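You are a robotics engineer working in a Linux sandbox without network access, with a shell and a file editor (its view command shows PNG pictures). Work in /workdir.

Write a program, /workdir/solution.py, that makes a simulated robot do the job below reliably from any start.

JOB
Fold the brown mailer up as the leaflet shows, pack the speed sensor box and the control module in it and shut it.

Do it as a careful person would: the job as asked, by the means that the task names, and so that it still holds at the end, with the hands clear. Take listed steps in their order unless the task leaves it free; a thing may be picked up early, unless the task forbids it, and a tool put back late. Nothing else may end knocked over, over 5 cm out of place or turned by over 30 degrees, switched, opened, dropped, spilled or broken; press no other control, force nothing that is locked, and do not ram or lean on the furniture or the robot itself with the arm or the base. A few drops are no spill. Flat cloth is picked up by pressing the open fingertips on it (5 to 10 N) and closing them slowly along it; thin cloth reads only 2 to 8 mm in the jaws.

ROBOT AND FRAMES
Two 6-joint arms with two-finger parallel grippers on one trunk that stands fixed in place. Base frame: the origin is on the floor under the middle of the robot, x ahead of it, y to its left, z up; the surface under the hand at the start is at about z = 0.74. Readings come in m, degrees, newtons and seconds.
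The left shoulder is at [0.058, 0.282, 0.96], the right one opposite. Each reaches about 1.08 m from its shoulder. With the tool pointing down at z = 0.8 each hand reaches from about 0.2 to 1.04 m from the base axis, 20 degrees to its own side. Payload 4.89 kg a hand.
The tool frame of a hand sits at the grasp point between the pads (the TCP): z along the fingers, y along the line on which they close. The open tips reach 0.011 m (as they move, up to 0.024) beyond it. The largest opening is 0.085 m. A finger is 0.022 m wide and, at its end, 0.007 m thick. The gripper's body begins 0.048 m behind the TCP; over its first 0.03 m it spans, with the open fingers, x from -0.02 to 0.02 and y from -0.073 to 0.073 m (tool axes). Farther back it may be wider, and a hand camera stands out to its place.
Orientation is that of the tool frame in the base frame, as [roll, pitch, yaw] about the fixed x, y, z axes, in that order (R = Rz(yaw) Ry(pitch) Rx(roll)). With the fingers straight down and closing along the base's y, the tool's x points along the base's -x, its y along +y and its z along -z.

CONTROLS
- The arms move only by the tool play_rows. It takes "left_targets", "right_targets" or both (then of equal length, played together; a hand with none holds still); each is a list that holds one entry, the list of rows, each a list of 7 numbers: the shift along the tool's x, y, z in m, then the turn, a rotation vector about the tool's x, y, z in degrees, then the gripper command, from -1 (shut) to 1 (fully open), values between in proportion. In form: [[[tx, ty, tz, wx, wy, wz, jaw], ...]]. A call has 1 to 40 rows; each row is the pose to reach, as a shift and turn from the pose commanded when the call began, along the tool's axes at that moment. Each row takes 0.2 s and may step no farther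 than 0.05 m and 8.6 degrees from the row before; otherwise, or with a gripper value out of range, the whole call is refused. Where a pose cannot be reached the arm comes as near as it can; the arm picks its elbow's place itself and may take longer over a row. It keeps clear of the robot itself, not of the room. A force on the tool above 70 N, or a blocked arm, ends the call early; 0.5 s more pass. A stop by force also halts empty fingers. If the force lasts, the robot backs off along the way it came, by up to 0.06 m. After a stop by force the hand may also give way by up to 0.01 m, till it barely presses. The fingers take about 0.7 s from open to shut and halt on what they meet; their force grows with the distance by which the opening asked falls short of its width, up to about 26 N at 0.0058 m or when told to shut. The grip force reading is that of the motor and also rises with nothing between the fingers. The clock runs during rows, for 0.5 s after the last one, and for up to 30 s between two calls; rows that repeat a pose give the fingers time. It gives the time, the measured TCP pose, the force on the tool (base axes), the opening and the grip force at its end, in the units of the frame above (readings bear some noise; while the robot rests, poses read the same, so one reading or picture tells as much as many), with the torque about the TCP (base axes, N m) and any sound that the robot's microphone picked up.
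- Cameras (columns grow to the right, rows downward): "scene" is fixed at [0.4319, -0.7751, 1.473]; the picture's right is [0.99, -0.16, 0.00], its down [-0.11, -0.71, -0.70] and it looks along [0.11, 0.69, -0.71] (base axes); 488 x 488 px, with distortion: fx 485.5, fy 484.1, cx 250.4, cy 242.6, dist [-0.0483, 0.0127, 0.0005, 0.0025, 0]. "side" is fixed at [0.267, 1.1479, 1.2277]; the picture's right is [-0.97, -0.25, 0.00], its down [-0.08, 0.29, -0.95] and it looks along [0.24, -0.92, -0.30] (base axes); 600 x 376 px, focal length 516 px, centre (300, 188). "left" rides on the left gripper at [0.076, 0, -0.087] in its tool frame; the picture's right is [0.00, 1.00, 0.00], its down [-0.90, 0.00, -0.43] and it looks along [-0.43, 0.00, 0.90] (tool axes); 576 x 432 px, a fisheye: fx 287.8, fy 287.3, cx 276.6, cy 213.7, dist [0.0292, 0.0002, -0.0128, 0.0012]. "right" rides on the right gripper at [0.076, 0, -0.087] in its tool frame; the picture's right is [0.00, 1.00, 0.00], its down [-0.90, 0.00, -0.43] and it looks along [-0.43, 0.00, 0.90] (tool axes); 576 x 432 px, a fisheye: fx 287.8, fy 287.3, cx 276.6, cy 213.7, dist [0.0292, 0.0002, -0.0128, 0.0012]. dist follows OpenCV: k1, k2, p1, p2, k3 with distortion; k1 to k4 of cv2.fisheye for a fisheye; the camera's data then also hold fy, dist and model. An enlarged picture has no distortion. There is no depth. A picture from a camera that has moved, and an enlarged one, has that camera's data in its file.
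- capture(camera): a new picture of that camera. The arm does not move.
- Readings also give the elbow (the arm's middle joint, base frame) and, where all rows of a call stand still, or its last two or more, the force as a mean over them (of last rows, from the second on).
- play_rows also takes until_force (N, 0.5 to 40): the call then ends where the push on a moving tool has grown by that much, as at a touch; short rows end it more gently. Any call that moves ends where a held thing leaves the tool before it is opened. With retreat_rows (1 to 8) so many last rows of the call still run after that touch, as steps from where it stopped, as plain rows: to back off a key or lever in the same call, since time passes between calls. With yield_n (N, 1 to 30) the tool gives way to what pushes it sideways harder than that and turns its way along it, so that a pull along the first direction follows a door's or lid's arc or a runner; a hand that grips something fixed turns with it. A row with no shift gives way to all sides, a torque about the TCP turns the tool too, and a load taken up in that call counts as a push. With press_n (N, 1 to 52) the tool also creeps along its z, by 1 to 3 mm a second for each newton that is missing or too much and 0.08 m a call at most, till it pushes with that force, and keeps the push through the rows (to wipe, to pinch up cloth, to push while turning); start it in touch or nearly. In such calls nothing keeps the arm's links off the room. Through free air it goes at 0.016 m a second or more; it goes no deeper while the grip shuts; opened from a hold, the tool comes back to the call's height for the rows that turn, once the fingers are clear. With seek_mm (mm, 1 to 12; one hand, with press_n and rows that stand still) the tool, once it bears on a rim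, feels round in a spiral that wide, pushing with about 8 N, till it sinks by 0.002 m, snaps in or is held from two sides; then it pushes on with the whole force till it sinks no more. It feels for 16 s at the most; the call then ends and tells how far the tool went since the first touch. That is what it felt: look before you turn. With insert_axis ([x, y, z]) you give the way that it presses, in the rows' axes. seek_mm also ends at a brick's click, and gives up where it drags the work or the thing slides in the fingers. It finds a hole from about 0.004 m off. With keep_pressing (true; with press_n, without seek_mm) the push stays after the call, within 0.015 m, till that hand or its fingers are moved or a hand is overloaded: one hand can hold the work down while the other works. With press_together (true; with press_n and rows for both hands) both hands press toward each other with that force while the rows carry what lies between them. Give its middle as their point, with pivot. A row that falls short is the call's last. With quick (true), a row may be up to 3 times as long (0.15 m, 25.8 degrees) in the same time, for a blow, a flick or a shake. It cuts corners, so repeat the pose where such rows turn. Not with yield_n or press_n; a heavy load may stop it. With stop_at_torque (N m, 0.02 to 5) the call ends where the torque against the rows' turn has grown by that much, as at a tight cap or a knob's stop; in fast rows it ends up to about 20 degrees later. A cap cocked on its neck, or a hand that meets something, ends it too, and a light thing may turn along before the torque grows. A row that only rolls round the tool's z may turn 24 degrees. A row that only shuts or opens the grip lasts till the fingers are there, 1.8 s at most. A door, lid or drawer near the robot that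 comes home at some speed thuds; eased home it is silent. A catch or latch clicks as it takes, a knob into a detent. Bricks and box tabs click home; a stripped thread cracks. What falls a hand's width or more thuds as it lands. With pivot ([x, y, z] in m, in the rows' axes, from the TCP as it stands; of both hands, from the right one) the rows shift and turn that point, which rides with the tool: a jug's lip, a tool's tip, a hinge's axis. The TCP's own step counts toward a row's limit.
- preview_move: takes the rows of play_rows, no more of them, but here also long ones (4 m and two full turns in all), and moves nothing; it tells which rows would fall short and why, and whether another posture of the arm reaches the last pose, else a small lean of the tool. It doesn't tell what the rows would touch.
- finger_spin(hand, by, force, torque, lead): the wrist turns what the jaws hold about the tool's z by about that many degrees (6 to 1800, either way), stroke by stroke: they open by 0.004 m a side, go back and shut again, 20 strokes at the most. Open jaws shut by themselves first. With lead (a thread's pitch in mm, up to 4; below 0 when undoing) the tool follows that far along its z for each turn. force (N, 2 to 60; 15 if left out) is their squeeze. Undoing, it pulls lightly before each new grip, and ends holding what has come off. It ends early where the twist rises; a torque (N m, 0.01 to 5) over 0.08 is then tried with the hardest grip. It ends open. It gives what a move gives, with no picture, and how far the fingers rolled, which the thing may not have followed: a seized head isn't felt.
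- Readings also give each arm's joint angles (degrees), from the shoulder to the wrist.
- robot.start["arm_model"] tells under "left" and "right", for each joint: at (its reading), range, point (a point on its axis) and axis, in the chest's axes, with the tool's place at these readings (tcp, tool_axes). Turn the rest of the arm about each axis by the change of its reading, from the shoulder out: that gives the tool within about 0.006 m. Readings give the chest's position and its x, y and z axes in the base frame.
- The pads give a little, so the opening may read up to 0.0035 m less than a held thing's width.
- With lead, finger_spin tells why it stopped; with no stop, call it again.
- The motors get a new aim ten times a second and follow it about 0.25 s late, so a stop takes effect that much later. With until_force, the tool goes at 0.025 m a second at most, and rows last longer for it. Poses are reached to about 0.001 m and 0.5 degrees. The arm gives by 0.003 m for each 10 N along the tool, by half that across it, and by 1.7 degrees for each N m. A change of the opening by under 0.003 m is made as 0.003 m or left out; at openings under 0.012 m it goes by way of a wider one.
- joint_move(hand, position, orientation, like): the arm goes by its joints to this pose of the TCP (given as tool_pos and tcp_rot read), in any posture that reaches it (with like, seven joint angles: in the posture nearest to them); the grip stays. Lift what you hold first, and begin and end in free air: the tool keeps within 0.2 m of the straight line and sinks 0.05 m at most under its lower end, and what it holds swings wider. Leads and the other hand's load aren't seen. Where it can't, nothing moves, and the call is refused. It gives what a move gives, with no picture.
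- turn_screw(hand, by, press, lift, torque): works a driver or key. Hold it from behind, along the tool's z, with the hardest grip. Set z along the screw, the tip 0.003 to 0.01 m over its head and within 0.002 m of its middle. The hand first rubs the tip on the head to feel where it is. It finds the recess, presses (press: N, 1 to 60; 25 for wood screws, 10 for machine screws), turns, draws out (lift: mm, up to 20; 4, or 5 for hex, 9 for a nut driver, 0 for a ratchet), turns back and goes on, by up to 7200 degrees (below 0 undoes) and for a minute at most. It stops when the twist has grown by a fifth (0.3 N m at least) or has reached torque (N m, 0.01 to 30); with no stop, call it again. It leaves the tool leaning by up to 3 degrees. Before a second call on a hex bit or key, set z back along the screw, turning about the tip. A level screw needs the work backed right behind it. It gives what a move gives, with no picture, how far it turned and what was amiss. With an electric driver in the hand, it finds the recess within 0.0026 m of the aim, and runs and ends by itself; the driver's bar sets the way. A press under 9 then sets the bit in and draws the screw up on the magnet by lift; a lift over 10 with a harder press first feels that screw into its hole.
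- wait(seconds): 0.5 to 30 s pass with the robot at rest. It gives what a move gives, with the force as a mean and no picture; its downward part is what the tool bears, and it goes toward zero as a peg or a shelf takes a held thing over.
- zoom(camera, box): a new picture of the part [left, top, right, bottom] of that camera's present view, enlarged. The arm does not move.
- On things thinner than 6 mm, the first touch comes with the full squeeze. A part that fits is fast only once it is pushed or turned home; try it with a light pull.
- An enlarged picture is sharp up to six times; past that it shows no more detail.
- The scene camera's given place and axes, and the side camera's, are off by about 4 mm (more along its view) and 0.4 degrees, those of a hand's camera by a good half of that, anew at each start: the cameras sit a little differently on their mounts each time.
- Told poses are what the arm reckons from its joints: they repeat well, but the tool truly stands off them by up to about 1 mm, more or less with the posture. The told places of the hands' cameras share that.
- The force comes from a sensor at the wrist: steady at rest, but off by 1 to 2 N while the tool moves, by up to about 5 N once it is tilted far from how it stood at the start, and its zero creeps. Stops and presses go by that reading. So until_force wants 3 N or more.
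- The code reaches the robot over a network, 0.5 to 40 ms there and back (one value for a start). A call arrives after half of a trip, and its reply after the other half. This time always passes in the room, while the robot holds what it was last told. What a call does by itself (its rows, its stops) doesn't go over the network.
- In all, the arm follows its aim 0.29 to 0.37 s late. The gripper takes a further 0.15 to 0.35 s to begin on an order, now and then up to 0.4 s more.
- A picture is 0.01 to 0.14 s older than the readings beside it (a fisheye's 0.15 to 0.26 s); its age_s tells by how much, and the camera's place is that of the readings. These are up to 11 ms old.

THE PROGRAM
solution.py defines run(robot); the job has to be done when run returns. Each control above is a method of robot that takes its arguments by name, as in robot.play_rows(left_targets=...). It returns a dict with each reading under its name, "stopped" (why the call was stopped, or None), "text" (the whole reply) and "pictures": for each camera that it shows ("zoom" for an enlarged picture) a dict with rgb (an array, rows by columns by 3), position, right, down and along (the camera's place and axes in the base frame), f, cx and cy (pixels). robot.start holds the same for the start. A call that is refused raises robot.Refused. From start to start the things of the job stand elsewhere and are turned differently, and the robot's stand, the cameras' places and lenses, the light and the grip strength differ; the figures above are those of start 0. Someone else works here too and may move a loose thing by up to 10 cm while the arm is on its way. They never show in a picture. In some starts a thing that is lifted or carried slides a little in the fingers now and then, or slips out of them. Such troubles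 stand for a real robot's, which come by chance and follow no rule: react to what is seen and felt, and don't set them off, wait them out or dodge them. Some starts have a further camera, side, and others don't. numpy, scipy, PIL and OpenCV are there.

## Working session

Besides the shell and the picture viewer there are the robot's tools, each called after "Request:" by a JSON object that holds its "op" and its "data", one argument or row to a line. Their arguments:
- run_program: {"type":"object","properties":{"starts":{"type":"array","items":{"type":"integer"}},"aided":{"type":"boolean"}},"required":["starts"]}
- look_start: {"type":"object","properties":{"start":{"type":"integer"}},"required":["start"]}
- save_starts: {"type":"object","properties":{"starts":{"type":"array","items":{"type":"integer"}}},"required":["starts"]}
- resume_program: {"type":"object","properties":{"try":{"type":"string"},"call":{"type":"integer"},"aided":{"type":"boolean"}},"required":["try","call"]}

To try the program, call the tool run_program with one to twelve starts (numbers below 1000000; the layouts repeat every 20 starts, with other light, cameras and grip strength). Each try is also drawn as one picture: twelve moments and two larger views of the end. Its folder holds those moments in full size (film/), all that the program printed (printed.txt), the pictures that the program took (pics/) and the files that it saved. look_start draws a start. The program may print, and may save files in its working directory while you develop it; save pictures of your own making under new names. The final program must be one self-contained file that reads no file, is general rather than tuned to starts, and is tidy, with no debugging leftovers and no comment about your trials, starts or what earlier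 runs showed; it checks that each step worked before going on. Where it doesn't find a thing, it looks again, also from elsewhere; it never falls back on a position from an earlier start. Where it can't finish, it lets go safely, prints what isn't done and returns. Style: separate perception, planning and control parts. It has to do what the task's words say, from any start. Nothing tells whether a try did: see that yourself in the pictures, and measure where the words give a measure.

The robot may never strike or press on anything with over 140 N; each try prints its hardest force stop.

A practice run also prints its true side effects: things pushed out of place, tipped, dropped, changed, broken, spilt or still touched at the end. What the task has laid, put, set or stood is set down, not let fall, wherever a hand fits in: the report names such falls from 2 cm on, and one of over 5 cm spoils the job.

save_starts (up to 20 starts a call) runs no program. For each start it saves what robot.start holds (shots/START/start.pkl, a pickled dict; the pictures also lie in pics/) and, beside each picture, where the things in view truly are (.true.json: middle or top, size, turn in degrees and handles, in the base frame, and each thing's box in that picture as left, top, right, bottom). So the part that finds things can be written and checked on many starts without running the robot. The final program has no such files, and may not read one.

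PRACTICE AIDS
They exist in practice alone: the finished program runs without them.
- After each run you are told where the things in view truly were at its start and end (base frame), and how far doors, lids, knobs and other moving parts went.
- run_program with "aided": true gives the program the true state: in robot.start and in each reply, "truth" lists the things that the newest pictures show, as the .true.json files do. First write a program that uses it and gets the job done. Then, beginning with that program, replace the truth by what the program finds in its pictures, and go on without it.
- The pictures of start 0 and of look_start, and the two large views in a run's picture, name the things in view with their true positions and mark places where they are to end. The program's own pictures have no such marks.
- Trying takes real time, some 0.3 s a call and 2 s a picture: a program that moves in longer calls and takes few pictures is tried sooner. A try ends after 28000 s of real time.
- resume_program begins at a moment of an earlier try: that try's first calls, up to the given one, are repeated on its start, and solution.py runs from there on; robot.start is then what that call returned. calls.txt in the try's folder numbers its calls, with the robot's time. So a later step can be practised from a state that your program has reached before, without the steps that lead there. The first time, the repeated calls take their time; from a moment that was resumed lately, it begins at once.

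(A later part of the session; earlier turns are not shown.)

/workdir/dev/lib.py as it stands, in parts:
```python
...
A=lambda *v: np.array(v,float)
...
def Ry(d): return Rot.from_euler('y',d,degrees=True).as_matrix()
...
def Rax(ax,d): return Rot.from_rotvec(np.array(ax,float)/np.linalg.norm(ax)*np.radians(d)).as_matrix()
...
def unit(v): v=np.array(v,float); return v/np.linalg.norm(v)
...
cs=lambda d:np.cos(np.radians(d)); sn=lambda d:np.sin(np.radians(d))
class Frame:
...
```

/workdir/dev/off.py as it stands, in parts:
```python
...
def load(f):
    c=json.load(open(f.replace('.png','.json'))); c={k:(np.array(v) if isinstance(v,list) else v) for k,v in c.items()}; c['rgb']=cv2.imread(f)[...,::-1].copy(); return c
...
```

```bash
cd /workdir
cat > dev/geo.py <<'E'


MM = 1e-3
CARD = 3.0
TIP_ROUND = 4.5


def mirrored(half):
    return half + [(-u, v) for u, v in reversed(half)]


def panel_table():
    """name: (parent, point on the crease, outward direction, outline), flat, in mm."""
    corner = [(52.5 + 20 * cs(a), 245 + 20 * sn(a)) for a in range(0, 91, 15)]
    notch = [(11 * cs(a), -111 + 11 * sn(a)) for a in range(0, 90, 30)]
    table = {
        'base': (None, (0, 0), (0, 1), mirrored([(88, -51.5), (88, 51.5)])),
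        'front': ('base', (0, -51.5), (0, -1), mirrored([(85, -51.5), (85, -111)] + notch)),
        'back': ('base', (0, 51.5), (0, 1), mirrored([(85, 51.5), (85, 111.3)])),
        'lid': ('back', (0, 111.3), (0, 1), mirrored([(77, 111.3), (77, 211.3)])),
        'tuck': ('lid', (0, 211.3), (0, 1), mirrored([(72.5, 211.3)] + corner)),
    }
    ear = [(85, 54.5), (128, 54.5), (132, 58), (132, 93), (107, 108), (85, 109.5)]
    wing = [(77, 115), (88, 117.5), (98, 124), (108, 133), (118, 144), (128, 157), (128, 187), (77, 205)]
    for tag, s in (('R', 1), ('L', -1)):
        def side(points, flip=1):
            return [(s * u, flip * v) for u, v in points]
        table.update({
            tag + 'outer': ('base', (s * 88, 0), (s, 0), side([(88, -52.7), (148.3, -52.7), (148.3, 52.7), (88, 52.7)])),
            tag + 'top': (tag + 'outer', (s * 148.3, 0), (s, 0), side([(148.3, -49), (155, -49), (155, 49), (148.3, 49)])),
            tag + 'inner': (tag + 'top', (s * 155, 0), (s, 0), side([(155, -49), (213, -45.7), (213, 45.7), (155, 49)])),
            tag + 'frontear': ('front', (s * 85, -51.5), (s, 0), side(ear, -1)),
            tag + 'backear': ('back', (s * 85, 51.5), (s, 0), side(ear)),
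            tag + 'wing': ('lid', (s * 77, 111.3), (s, 0), side(wing)),
        })
    return table


PANELS = panel_table()


def fold(angles):
    """For each panel, the turn and shift that take its flat points (mid-card) to where they are."""
    placed = {}
    for name, (parent, point, out, _) in PANELS.items():
        if parent is None:
            placed[name] = (np.eye(3), A(0, 0, CARD / 2))
            continue
        turn, shift = placed[parent]
        own = Rax((out[1], -out[0], 0), angles.get(name, 0.0))
        pivot = A(*point, 0)
        placed[name] = (turn @ own, shift + turn @ (pivot - own @ pivot))
    return placed


def crease(angles, name):
    """A panel's point on the crease, its outward direction and its inner face's normal."""
    turn, shift = fold(angles)[name]
    _, point, out, _ = PANELS[name]
    return shift + turn @ A(*point, 0), turn @ A(*out, 0), turn[:, 2]


def tip_reach(gap):
    """How far the fingertips lie beyond the TCP (mm) at this opening (mm)."""
    return np.sqrt(57.1 ** 2 - (gap / 2 - 5) ** 2) - 32.9


def tip_points(gap, fingers=(-1, 1)):
    """Outline of the fingers' ends in the tool frame (mm)."""
    end, points = tip_reach(gap), []
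    for f in fingers:
        for s in (-1, 1):
            for a in range(0, 91, 15):
                x, z = 11 - TIP_ROUND * (1 - cs(a)), end - TIP_ROUND * (1 - sn(a))
                points += [(s * x, f * (gap / 2 + t), z) for t in (0, 7)]
            points += [(s * 7, f * (gap / 2 + 11), end - 6), (s * 7, f * (gap / 2 + 12.5), end - 10)]
    return np.array(points)


def touch(R, gap, point, normal, fingers=(-1, 1)):
    """The TCP at which the fingertips press along normal on a face, at point."""
    tips = tip_points(gap, fingers) @ R.T
    lead = tips @ normal
    weight = np.exp(lead - lead.max())
    middle = weight @ tips / weight.sum()
    return np.asarray(point, float) - middle - normal * (lead.max() - middle @ normal)
E
cat > dev/chk.py <<'E'
import sys; sys.path.insert(0,'/workdir/dev')
from lib import *
exec(open('/workdir/dev/geo.py').read())
import pickle, functools
from scipy.spatial import cKDTree
from matplotlib.path import Path as _P
E
python3 -c "import matplotlib" ; cat > dev/chk.py <<'E'
"""offline clearance checker; all in mm, blank frame"""
import sys; sys.path.insert(0,'/workdir/dev')
from lib import *
exec(open('/workdir/dev/geo.py').read())
import pickle, functools
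from scipy.spatial import cKDTree
def boxpts(c,h,R=np.eye(3),st=3.):
    ax=[np.linspace(-a,a,max(2,int(2*a/st)+2)) for a in h]; G=np.stack(np.meshgrid(*ax,indexing='ij'),-1).reshape(-1,3)
    G=G[(np.abs(np.abs(G)-np.array(h))<1e-6).any(1)]; return G@R.T+c
def link(a,b,hx,hw):
    d=A(0,b[0]-a[0],b[1]-a[1]); L=np.linalg.norm(d); d/=L
    return boxpts(A(0,(a[0]+b[0])/2,(a[1]+b[1])/2),(hx,hw,L/2+hw*.7),np.column_stack([A(1,0,0),np.cross(d,A(1,0,0)),d]))
@functools.lru_cache(None)
def hand(g):
    e=tip_reach(g); h=g/2; P={}
    pad=boxpts(A(0,h+3.5,e-18.75),(11,3.5,18.75),st=2); q=np.stack([np.abs(pad[:,0])-6.5,pad[:,2]-(e-4.5)],1); pad=pad[~((q>0).all(1)&(np.linalg.norm(q,axis=1)>4.5))]
    pb=(np.interp(g,[0,46,85],[56.5,64,66]),np.interp(g,[0,46,85],[-63,-74,-88]))
    f={'pad':pad,'fback':boxpts(A(0,h+9.75,e-22),(7,2.75,15),st=2),'knuckle':np.vstack([link((h+7,e-43),(h+25.5,e-48.5),14.5,6)]),
       'coupler':np.vstack([link((h+25.5,e-48.5),pb,16,6.5),link(pb,(30,-82),6,6)]),'link':link((h+7,e-45),(12.7,-76),18,6)}
    for k,v in f.items(): P[k+'+']=v; P[k+'-']=v*A(1,-1,1)
    P['palm']=np.vstack([boxpts(A(0,0,-58),(15,24,10)),boxpts(A(0,0,-86),(15,42,18))])
    P['body']=np.array([(39*cs(a),39*sn(a),z) for a in range(0,360,6) for z in range(-200,-102,4)]+[(r*cs(a),r*sn(a),-103) for a in range(0,360,10) for r in(20,28,34)])
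    P['cam']=np.vstack([boxpts(A(82,0,-99),(13.5,13,13.5),Ry(-25)),boxpts(A(56,0,-114),(20,5,4),Ry(-27))])
    P['block']=boxpts(A(-42,0,-102),(12,20,19))
    names=np.concatenate([[k]*len(v) for k,v in P.items()]); return np.vstack(list(P.values())),names
AM=pickle.load(open('/workdir/shots/0/start.pkl','rb'))['arm_model']; J=[0,1,3,4,5,6]
def fk(h,q):
    m=AM[h]; R=np.eye(3); t=A(0,0,.96); pts=[];axs=[];Ts=[]
    for j,a in zip(J,q):
        p=np.array(m['point'][j]); ax=np.array(m['axis'][j]); pts.append(R@p+t); axs.append(R@ax)
        Q=Rax(ax,a-m['at'][j]); t=t+R@(p-Q@p); R=R@Q
    return R@np.array(m['tcp'])+t,R@np.array(m['tool_axes']).T,np.array(pts),np.array(axs)
def ik(h,p,R,q):
    q=np.array(q,float)
    for i in range(100):
        c,Q,P,X=fk(h,q); e=np.r_[p-c,Rot.from_matrix(R@Q.T).as_rotvec()*.3]
        if np.linalg.norm(e)<1e-4: break
        Jm=np.vstack([np.cross(X,c-P).T,X.T*.3]); d=np.linalg.solve(Jm.T@Jm+1e-4*np.eye(6),Jm.T@e); q+=np.degrees(d)*min(1,.2/np.abs(d).max())
    return q,np.linalg.norm(e)
def q0(h): return np.array(AM[h]['at'])[J]
def caps(h,q):
    c,Q,P,X=fk(h,q); w=c-.242*Q[:,2]; ax=X[1]*(1 if h=='left' else -1); ax=unit(P[0]-P[1])
    return {'upper':(P[1],P[2]-ax*.131,.058),'elbow':(P[2]-ax*.15,P[2]+ax*.02,.06),'fore':(P[2],P[3],.045),'w1':(P[3]+ax*.02,P[4],.045),
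            'w2':(P[4]+unit(P[4]-w)*.02,w,.042),'w3':(w-Q[:,2]*.02,w+Q[:,2]*.06,.042)}
def segpts(a,b,n=12): return a+(b-a)*np.linspace(0,1,n)[:,None]
def polysd(poly,P):
    a=np.array(poly,float); b=np.roll(a,-1,0); d=b-a; r=P[:,None]-a; t=np.clip((r*d).sum(-1)/(d*d).sum(-1),0,1); dist=np.linalg.norm(r-t[...,None]*d,axis=-1).min(1)
    c=((a[:,1]>P[:,None,1])!=(b[:,1]>P[:,None,1]))&(P[:,None,0]<a[:,0]+(P[:,None,1]-a[:,1])*d[:,0]/np.where(d[:,1]==0,1e-9,d[:,1]))
    return np.where(c.sum(1)%2==1,-dist,dist)
def check(steps,x0=.40,edge=None,y0=0,lim=6,yaw=-90,leaf=.45,tag=''):
    """steps: list of (left pose|None, right pose|None, angles); pose=(p mm,R,gap) in blank frame"""
    edge=x0-.085 if edge is None else edge
    M=Frame([x0,y0,.74],yaw); Q={h:q0(h) for h in AM}; worst={}; jr={h:[] for h in AM}
    def rec(k,d,i):
        if k not in worst or d<worst[k][0]: worst[k]=(d,i)
    for i,(l,r,ang) in enumerate(steps):
        F=fold(ang); C={};W={}
        for h,s in(('left',l),('right',r)):
            if s is None: continue
            p,R,g=s; pts,nm=hand(int(round(g))); X=pts@R.T+p; W[h]=(X,nm)
            Q[h],e=ik(h,M(*(p*MM)),M.R@R,Q[h]); jr[h].append(Q[h].copy())
            if e>1e-3: rec(h+' IK',-e*1000,i)
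            C[h]=caps(h,Q[h]); B=X*MM@M.R.T+M.o
            on=B[:,0]>edge
            if on.any(): k=np.where(on,X[:,2],1e9).argmin(); rec(f'{h[0]}.{nm[k]}|table',X[k,2],i)
            d=np.hypot(np.maximum(B[:,0]-.17,0),np.maximum(B[:,2]-.8,0))*1000; k=d.argmin(); rec(f'{h[0]}.{nm[k]}|beam',d[k]-20,i)
            ld=lambda B:np.where(B[:,2]<1.02,((edge+leaf-B[:,0])*.808+(B[:,2]-.74)*.589)*1000,1e3)
            d=ld(B); k=d.argmin(); rec(f'{h[0]}.{nm[k]}|leaflet',d[k]-10,i)
            for n,(a,b,rad) in C[h].items():
                S=segpts(a,b); rec(f'{h[0]}.{n}|table',(S[:,2].min()-.74-rad)*1000-10,i); rec(f'{h[0]}.{n}|leaflet',ld(S).min()-rad*1000-10,i)
                if n!='upper': rec(f'{h[0]}.{n}|beam',(np.hypot(np.maximum(S[:,0]-.17,0),np.maximum(S[:,2]-.8,0)).min()-rad)*1000-20,i)
            for n,(T,t) in F.items():
                L=(X-t)@T; near=np.abs(L[:,2])<lim+2
                if near.any():
                    sd=polysd(PANELS[n][3],L[near,:2]); dz=np.abs(L[near,2])-1.5
                    d=np.where((sd<0)&(dz<0),np.maximum(sd,dz),np.hypot(np.maximum(sd,0),np.maximum(dz,0)))
                    for part in set(nm[near][d<lim]): rec(f'{h[0]}.{part}|{n}',d[nm[near]==part].min(),i)
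                for m,(a,b,rad) in C[h].items():
                    L=((segpts(a,b)-M.o)@M.R/MM-t)@T; rec(f'{h[0]}.{m}|{n}',np.hypot(np.maximum(polysd(PANELS[n][3],L[:,:2]),0),L[:,2]).min()-rad*1000,i)
        if len(W)==2:
            d,k=cKDTree(W['left'][0]).query(W['right'][0],distance_upper_bound=40); j=d.argmin()
            if d[j]<40: rec(f"l.{W['left'][1][k[j]]}|r.{W['right'][1][j]}",d[j]-20,i)
            for n,(a,b,ra) in C['left'].items():
                for m,(c,d,rb) in C['right'].items(): rec(f'l.{n}|r.{m}',(np.linalg.norm(segpts(a,b)[:,None]-segpts(c,d),axis=-1).min()-ra-rb)*1000-25,i)
            for h,o in(('left','right'),('right','left')):
                B=W[o][0][::7]*MM@M.R.T+M.o
                for n,(a,b,ra) in C[h].items(): rec(f'{h[0]}.{n}|{o[0]}.hand',(np.linalg.norm(segpts(a,b)[:,None]-B,axis=-1).min()-ra)*1000-25,i)
    print(tag,'x0',x0,' '.join(f'{k}:{d:.0f}@{i}' for k,(d,i) in sorted(worst.items()) if d<lim))
    for h in AM:
        if jr[h]:
            a=np.array(jr[h]); rg=np.array(AM[h]['range'])[J]; bad=(a.min(0)<rg[:,0]+6)|(a.max(0)>rg[:,1]-6)
            if bad.any() or np.abs(a[:,4]).min()<15 or np.abs(np.diff(a,axis=0)).max(initial=0)>40: print('   joints',h,a.min(0).round(),a.max(0).round())
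def draw(steps,out,views=((1,2,0),(0,2,1),(0,1,2))):
    rows=[]
    for l,r,ang in steps:
        ims=[]
        for a,b,c in views:
            im=np.full((340,500,3),255,np.uint8); pr=lambda X:np.c_[250+X[:,a]-(50 if a==1 else 0),(320 if b==2 else 220)-X[:,b]].astype(np.int32)
            for s,col in((l,(200,80,0)),(r,(0,0,200))):
                if s is None: continue
                X=pr(hand(int(round(s[2])))[0]@s[1].T+s[0]); X=X[(X[:,0]>=0)&(X[:,0]<500)&(X[:,1]>=0)&(X[:,1]<340)]; im[X[:,1],X[:,0]]=col
            for n,(T,t) in fold(ang).items(): cv2.polylines(im,[pr(np.c_[np.array(PANELS[n][3]),np.zeros(len(PANELS[n][3]))]@T.T+t)],True,(0,130,0),1)
            ims.append(im)
        rows.append(np.hstack(ims))
    cv2.imwrite(out,np.vstack(rows))
E
python3 -c "
import sys; sys.path.insert(0,'dev')
from chk import *
for h in AM:
    c,Q,P,X=fk(h,q0(h)); print(c,Q.round(2).tolist()); print({k:np.round(v[:2],3).tolist() for k,v in caps(h,q0(h)).items()})
c,Q,_,_=fk('right',[-4.3,10.7,129.0,133.8,35.2,-97.0]); print(c,Rot.from_matrix(Q).as_euler('xyz',degrees=True))
"
```

```text
[0.6178 0.2773 1.0126] [[-1.0, -0.0, -0.0], [-0.0, 1.0, 0.0], [0.0, 0.0, -1.0]]
{'upper': [[0.058, 0.282, 0.96], [0.145, 0.281, 1.376]], 'elbow': [[0.145, 0.262, 1.376], [0.148, 0.432, 1.376]], 'fore': [[0.147, 0.412, 1.376], [0.52, 0.406, 1.255]], 'w1': [[0.52, 0.426, 1.255], [0.518, 0.279, 1.255]], 'w2': [[0.498, 0.279, 1.255], [0.618, 0.277, 1.255]], 'w3': [[0.618, 0.277, 1.275], [0.618, 0.277, 1.195]]}
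[ 0.5752 -0.3372  1.0734] [[-1.0, 0.0, 0.0], [0.0, 1.0, -0.0], [0.0, -0.0, -1.0]]
{'upper': [[0.074, -0.283, 0.96], [0.092, -0.285, 1.385]], 'elbow': [[0.094, -0.266, 1.385], [0.077, -0.435, 1.385]], 'fore': [[0.079, -0.415, 1.385], [0.463, -0.454, 1.315]], 'w1': [[0.461, -0.473, 1.315], [0.476, -0.327, 1.315]], 'w2': [[0.456, -0.325, 1.315], [0.575, -0.337, 1.315]], 'w3': [[0.575, -0.337, 1.335], [0.575, -0.337, 1.255]]}
[ 0.5012 -0.1205  0.9295] [179.6896  55.0124 -90.5305]Traceback (most recent call last):
  File "<string>", line 1, in <module>
    import matplotlib
ModuleNotFoundError: No module named 'matplotlib'
```

```bash
cd /workdir; ls; ls dev runs; cat b.sh; cat dev/lib.py
```

```text
__pycache__
b.sh
dev
mont.py
pics
runs
shots
solution.py
start0
tr.py
v
dev:
chk.py
e1.py
e2.py
e3.py
e4.py
e5.py
geo.py
lib.py
off.py

runs:
002_start3
003_start0
004_start0
005_start0
006_start0
007_start0
008_start0
009_start0
010_start0
011_start0
012_start0
013_start0
014_start0
#!/bin/bash
cd /workdir; cat dev/lib.py $(for f in "$@"; do echo dev/$f.py; done) > solution.py; python3 -m py_compile solution.py
import numpy as np, cv2
from scipy.spatial.transform import Rotation as Rot
np.set_printoptions(precision=4,suppress=True,linewidth=160)
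A=lambda *v: np.array(v,float)
def Rz(d): return Rot.from_euler('z',d,degrees=True).as_matrix()
def Ry(d): return Rot.from_euler('y',d,degrees=True).as_matrix()
def Rx(d): return Rot.from_euler('x',d,degrees=True).as_matrix()
def Rax(ax,d): return Rot.from_rotvec(np.array(ax,float)/np.linalg.norm(ax)*np.radians(d)).as_matrix()
DOWN=np.diag([-1.,1,-1])
def jaw_of(w): return float(np.clip(w/0.0425-1,-1,1))
class Rig:
    def __init__(s,robot):
        s.robot=robot; s.r=robot.start; s.cmd={}; s.T={}; s.n=0
        s.note(s.r)
        for h in('left','right'):
            p,R=s.pose(h); s.cmd[h]=[p,R,s.r[h+'_gripper_width'] if s.r[h+'_gripper_width']>0.004 else 0.]
    def note(s,r):
        for t in r.get('truth') or []: s.T[t['name'].replace('brown mailer ','')]=t
    def pose(s,h):
        return np.array(s.r[h+'_tool_pos'],float),Rot.from_euler('xyz',s.r[h+'_tcp_rot'],degrees=True).as_matrix()
    def dens(s,h,way,step,turn):
        p,R,w=s.cmd[h]; out=[]
        for q in way:
            p2=p if q[0] is None else np.array(q[0],float); R2=R if len(q)<2 or q[1] is None else q[1]; w2=w if len(q)<3 or q[2] is None else q[2]
            rv=Rot.from_matrix(R.T@R2).as_rotvec()
            n=max(1,int(np.ceil(max(np.linalg.norm(p2-p)/step,np.degrees(np.linalg.norm(rv))/turn)-1e-6)))
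            for k in range(1,n+1): out.append((p+(p2-p)*k/n,R@Rot.from_rotvec(rv*k/n).as_matrix(),w+(w2-w)*k/n))
            p,R,w=p2,R2,w2
        return out
    def go(s,left=None,right=None,step=0.04,turn=8,**kw):
        rows={h:s.dens(h,w,step,turn) for h,w in(('left',left),('right',right)) if w}
        n=max(map(len,rows.values()))
        for h in rows: rows[h]+= [rows[h][-1]]*(n-len(rows[h]))
        for i in range(0,n,40):
            a={}
            for h in rows:
                p,R,w=s.cmd[h]
                a[h+'_targets']=[[[*map(float,R.T@(q-p)),*map(float,Rot.from_matrix(R.T@Q).as_rotvec(degrees=True)),jaw_of(v)] for q,Q,v in rows[h][i:i+40]]]
            s.r=s.robot.play_rows(**a,**kw); s.note(s.r); s.n+=1
            for h in rows:
                s.cmd[h]=list(rows[h][min(i+39,n-1)])
                if s.r['stopped'] or 'press_n' in kw: s.cmd[h][:2]=s.pose(h)
            extra=[l for l in s.r['text'].split('\n') if not l.startswith(('t: ','left','right','chest'))]
            if extra and not s.r['stopped']: print('NOTE',' '.join(extra)[:400])
            odd=[l for l in s.r['text'].split('\n') if 'short' in l]
            if odd and not extra: print('ODD',odd)
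            if s.r['stopped'] and 'held thing' in s.r['stopped']:
                return s.go(left=left and left[-1:],right=right and right[-1:],step=step,turn=turn,**kw)
            if s.r['stopped']:
                print('STOP',s.r['stopped'][:150]); break
        return s.r
    def show(s,tag='',hands=('left','right')):
        o=f"[{s.n}] t={s.r['t']:.1f} {tag}"
        for h in hands:
            p,R=s.pose(h); o+=f" | {h[0]} p={p} e={np.round((p-s.cmd[h][0])*1000,1)} F={np.round(s.r[h+'_wrist_force'],1)} w={s.r[h+'_gripper_width']}"
        print(o)
    def cap(s,c):
        r=s.robot.capture(camera=c); s.note(r); s.n+=1; return r['pictures'][c]
    def zoom(s,c,box):
        r=s.robot.zoom(camera=c,box=[int(b) for b in box]); s.note(r); s.n+=1; return r['pictures']['zoom']
    def zoom_at(s,c,P,size):
        cam=s.robot.start['pictures'].get(c) or s.cap(c)
        if c in('left','right'):
            p,R=s.pose(c); cam=dict(cam); cam['position']=p+R@A(.076,0,-.087); cam['right']=R@A(0,1,0); cam['down']=R@A(-.903,0,-.43); cam['along']=R@A(-.43,0,.903)
        u,v=project(cam,np.array(P)[None])[0]; d=np.linalg.norm(cam['position']-P); k=size/2/d*cam['f']
        H,W=cam['rgb'].shape[:2]
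        return s.zoom(c,[max(0,u-k),max(0,v-k),min(W,u+k),min(H,v+k)])
    def ang(s):
        return {k.replace('left ','L').replace('right ','R').replace(' wall','').replace(' ',''):t['now'] for k,t in sorted(s.T.items()) if 'now' in t}
def project(c,P):
    d=np.asarray(P,float)-c['position']; x,y,z=d@c['right'],d@c['down'],d@c['along']
    m=c.get('model'); k=c.get('dist')
    if m=='fisheye':
        r=np.hypot(x,y)+1e-12; t=np.arctan2(r,z); td=t*(1+k[0]*t**2+k[1]*t**4+k[2]*t**6+k[3]*t**8); a,b=x/r*td,y/r*td
    else:
        a,b=x/z,y/z
        if m:
            r2=a*a+b*b; g=1+k[0]*r2+k[1]*r2**2+k[4]*r2**3
            a,b=a*g+2*k[2]*a*b+k[3]*(r2+2*a*a),b*g+k[2]*(r2+2*b*b)+2*k[3]*a*b
    return np.stack([c['f']*a+c['cx'],c.get('fy',c['f'])*b+c['cy']],-1)
def unit(v): v=np.array(v,float); return v/np.linalg.norm(v)
def orient(z,x):
    z=unit(z); x=np.array(x,float); x=unit(x-z*(x@z)); return np.column_stack([x,np.cross(z,x),z])
def ext(w): return 0.0102+np.sqrt(0.0571**2-(w/2-0.005)**2)-0.0431
def corners(R,w):
    return np.array([R@A(a*.011,b*(w/2+c),ext(w)) for a in(-1,1) for b in(-1,1) for c in(0,.007)])
def tcp_for(tip,R,w=0.):
    """TCP such that the tip middle is over tip[:2] and the lowest corner at tip[2]"""
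    p=np.array(tip,float)-R@A(0,0,ext(w)); p[2]=tip[2]-corners(R,w)[:,2].min(); return p
cs=lambda d:np.cos(np.radians(d)); sn=lambda d:np.sin(np.radians(d))
class Frame:
    def __init__(s,o,yaw): s.o=np.array(o,float); s.R=Rz(yaw); s.yaw=yaw
    def __call__(s,u,v,z): return s.o+s.R@A(u,v,z)
    def d(s,u,v,z): return s.R@A(u,v,z)
    def inv(s,p): return s.R.T@(np.array(p)-s.o)
def tframe(g):
    m=g.T['brown mailer']; return Frame([m['centre'][0],m['centre'][1],0.74],m['yaw'])
```

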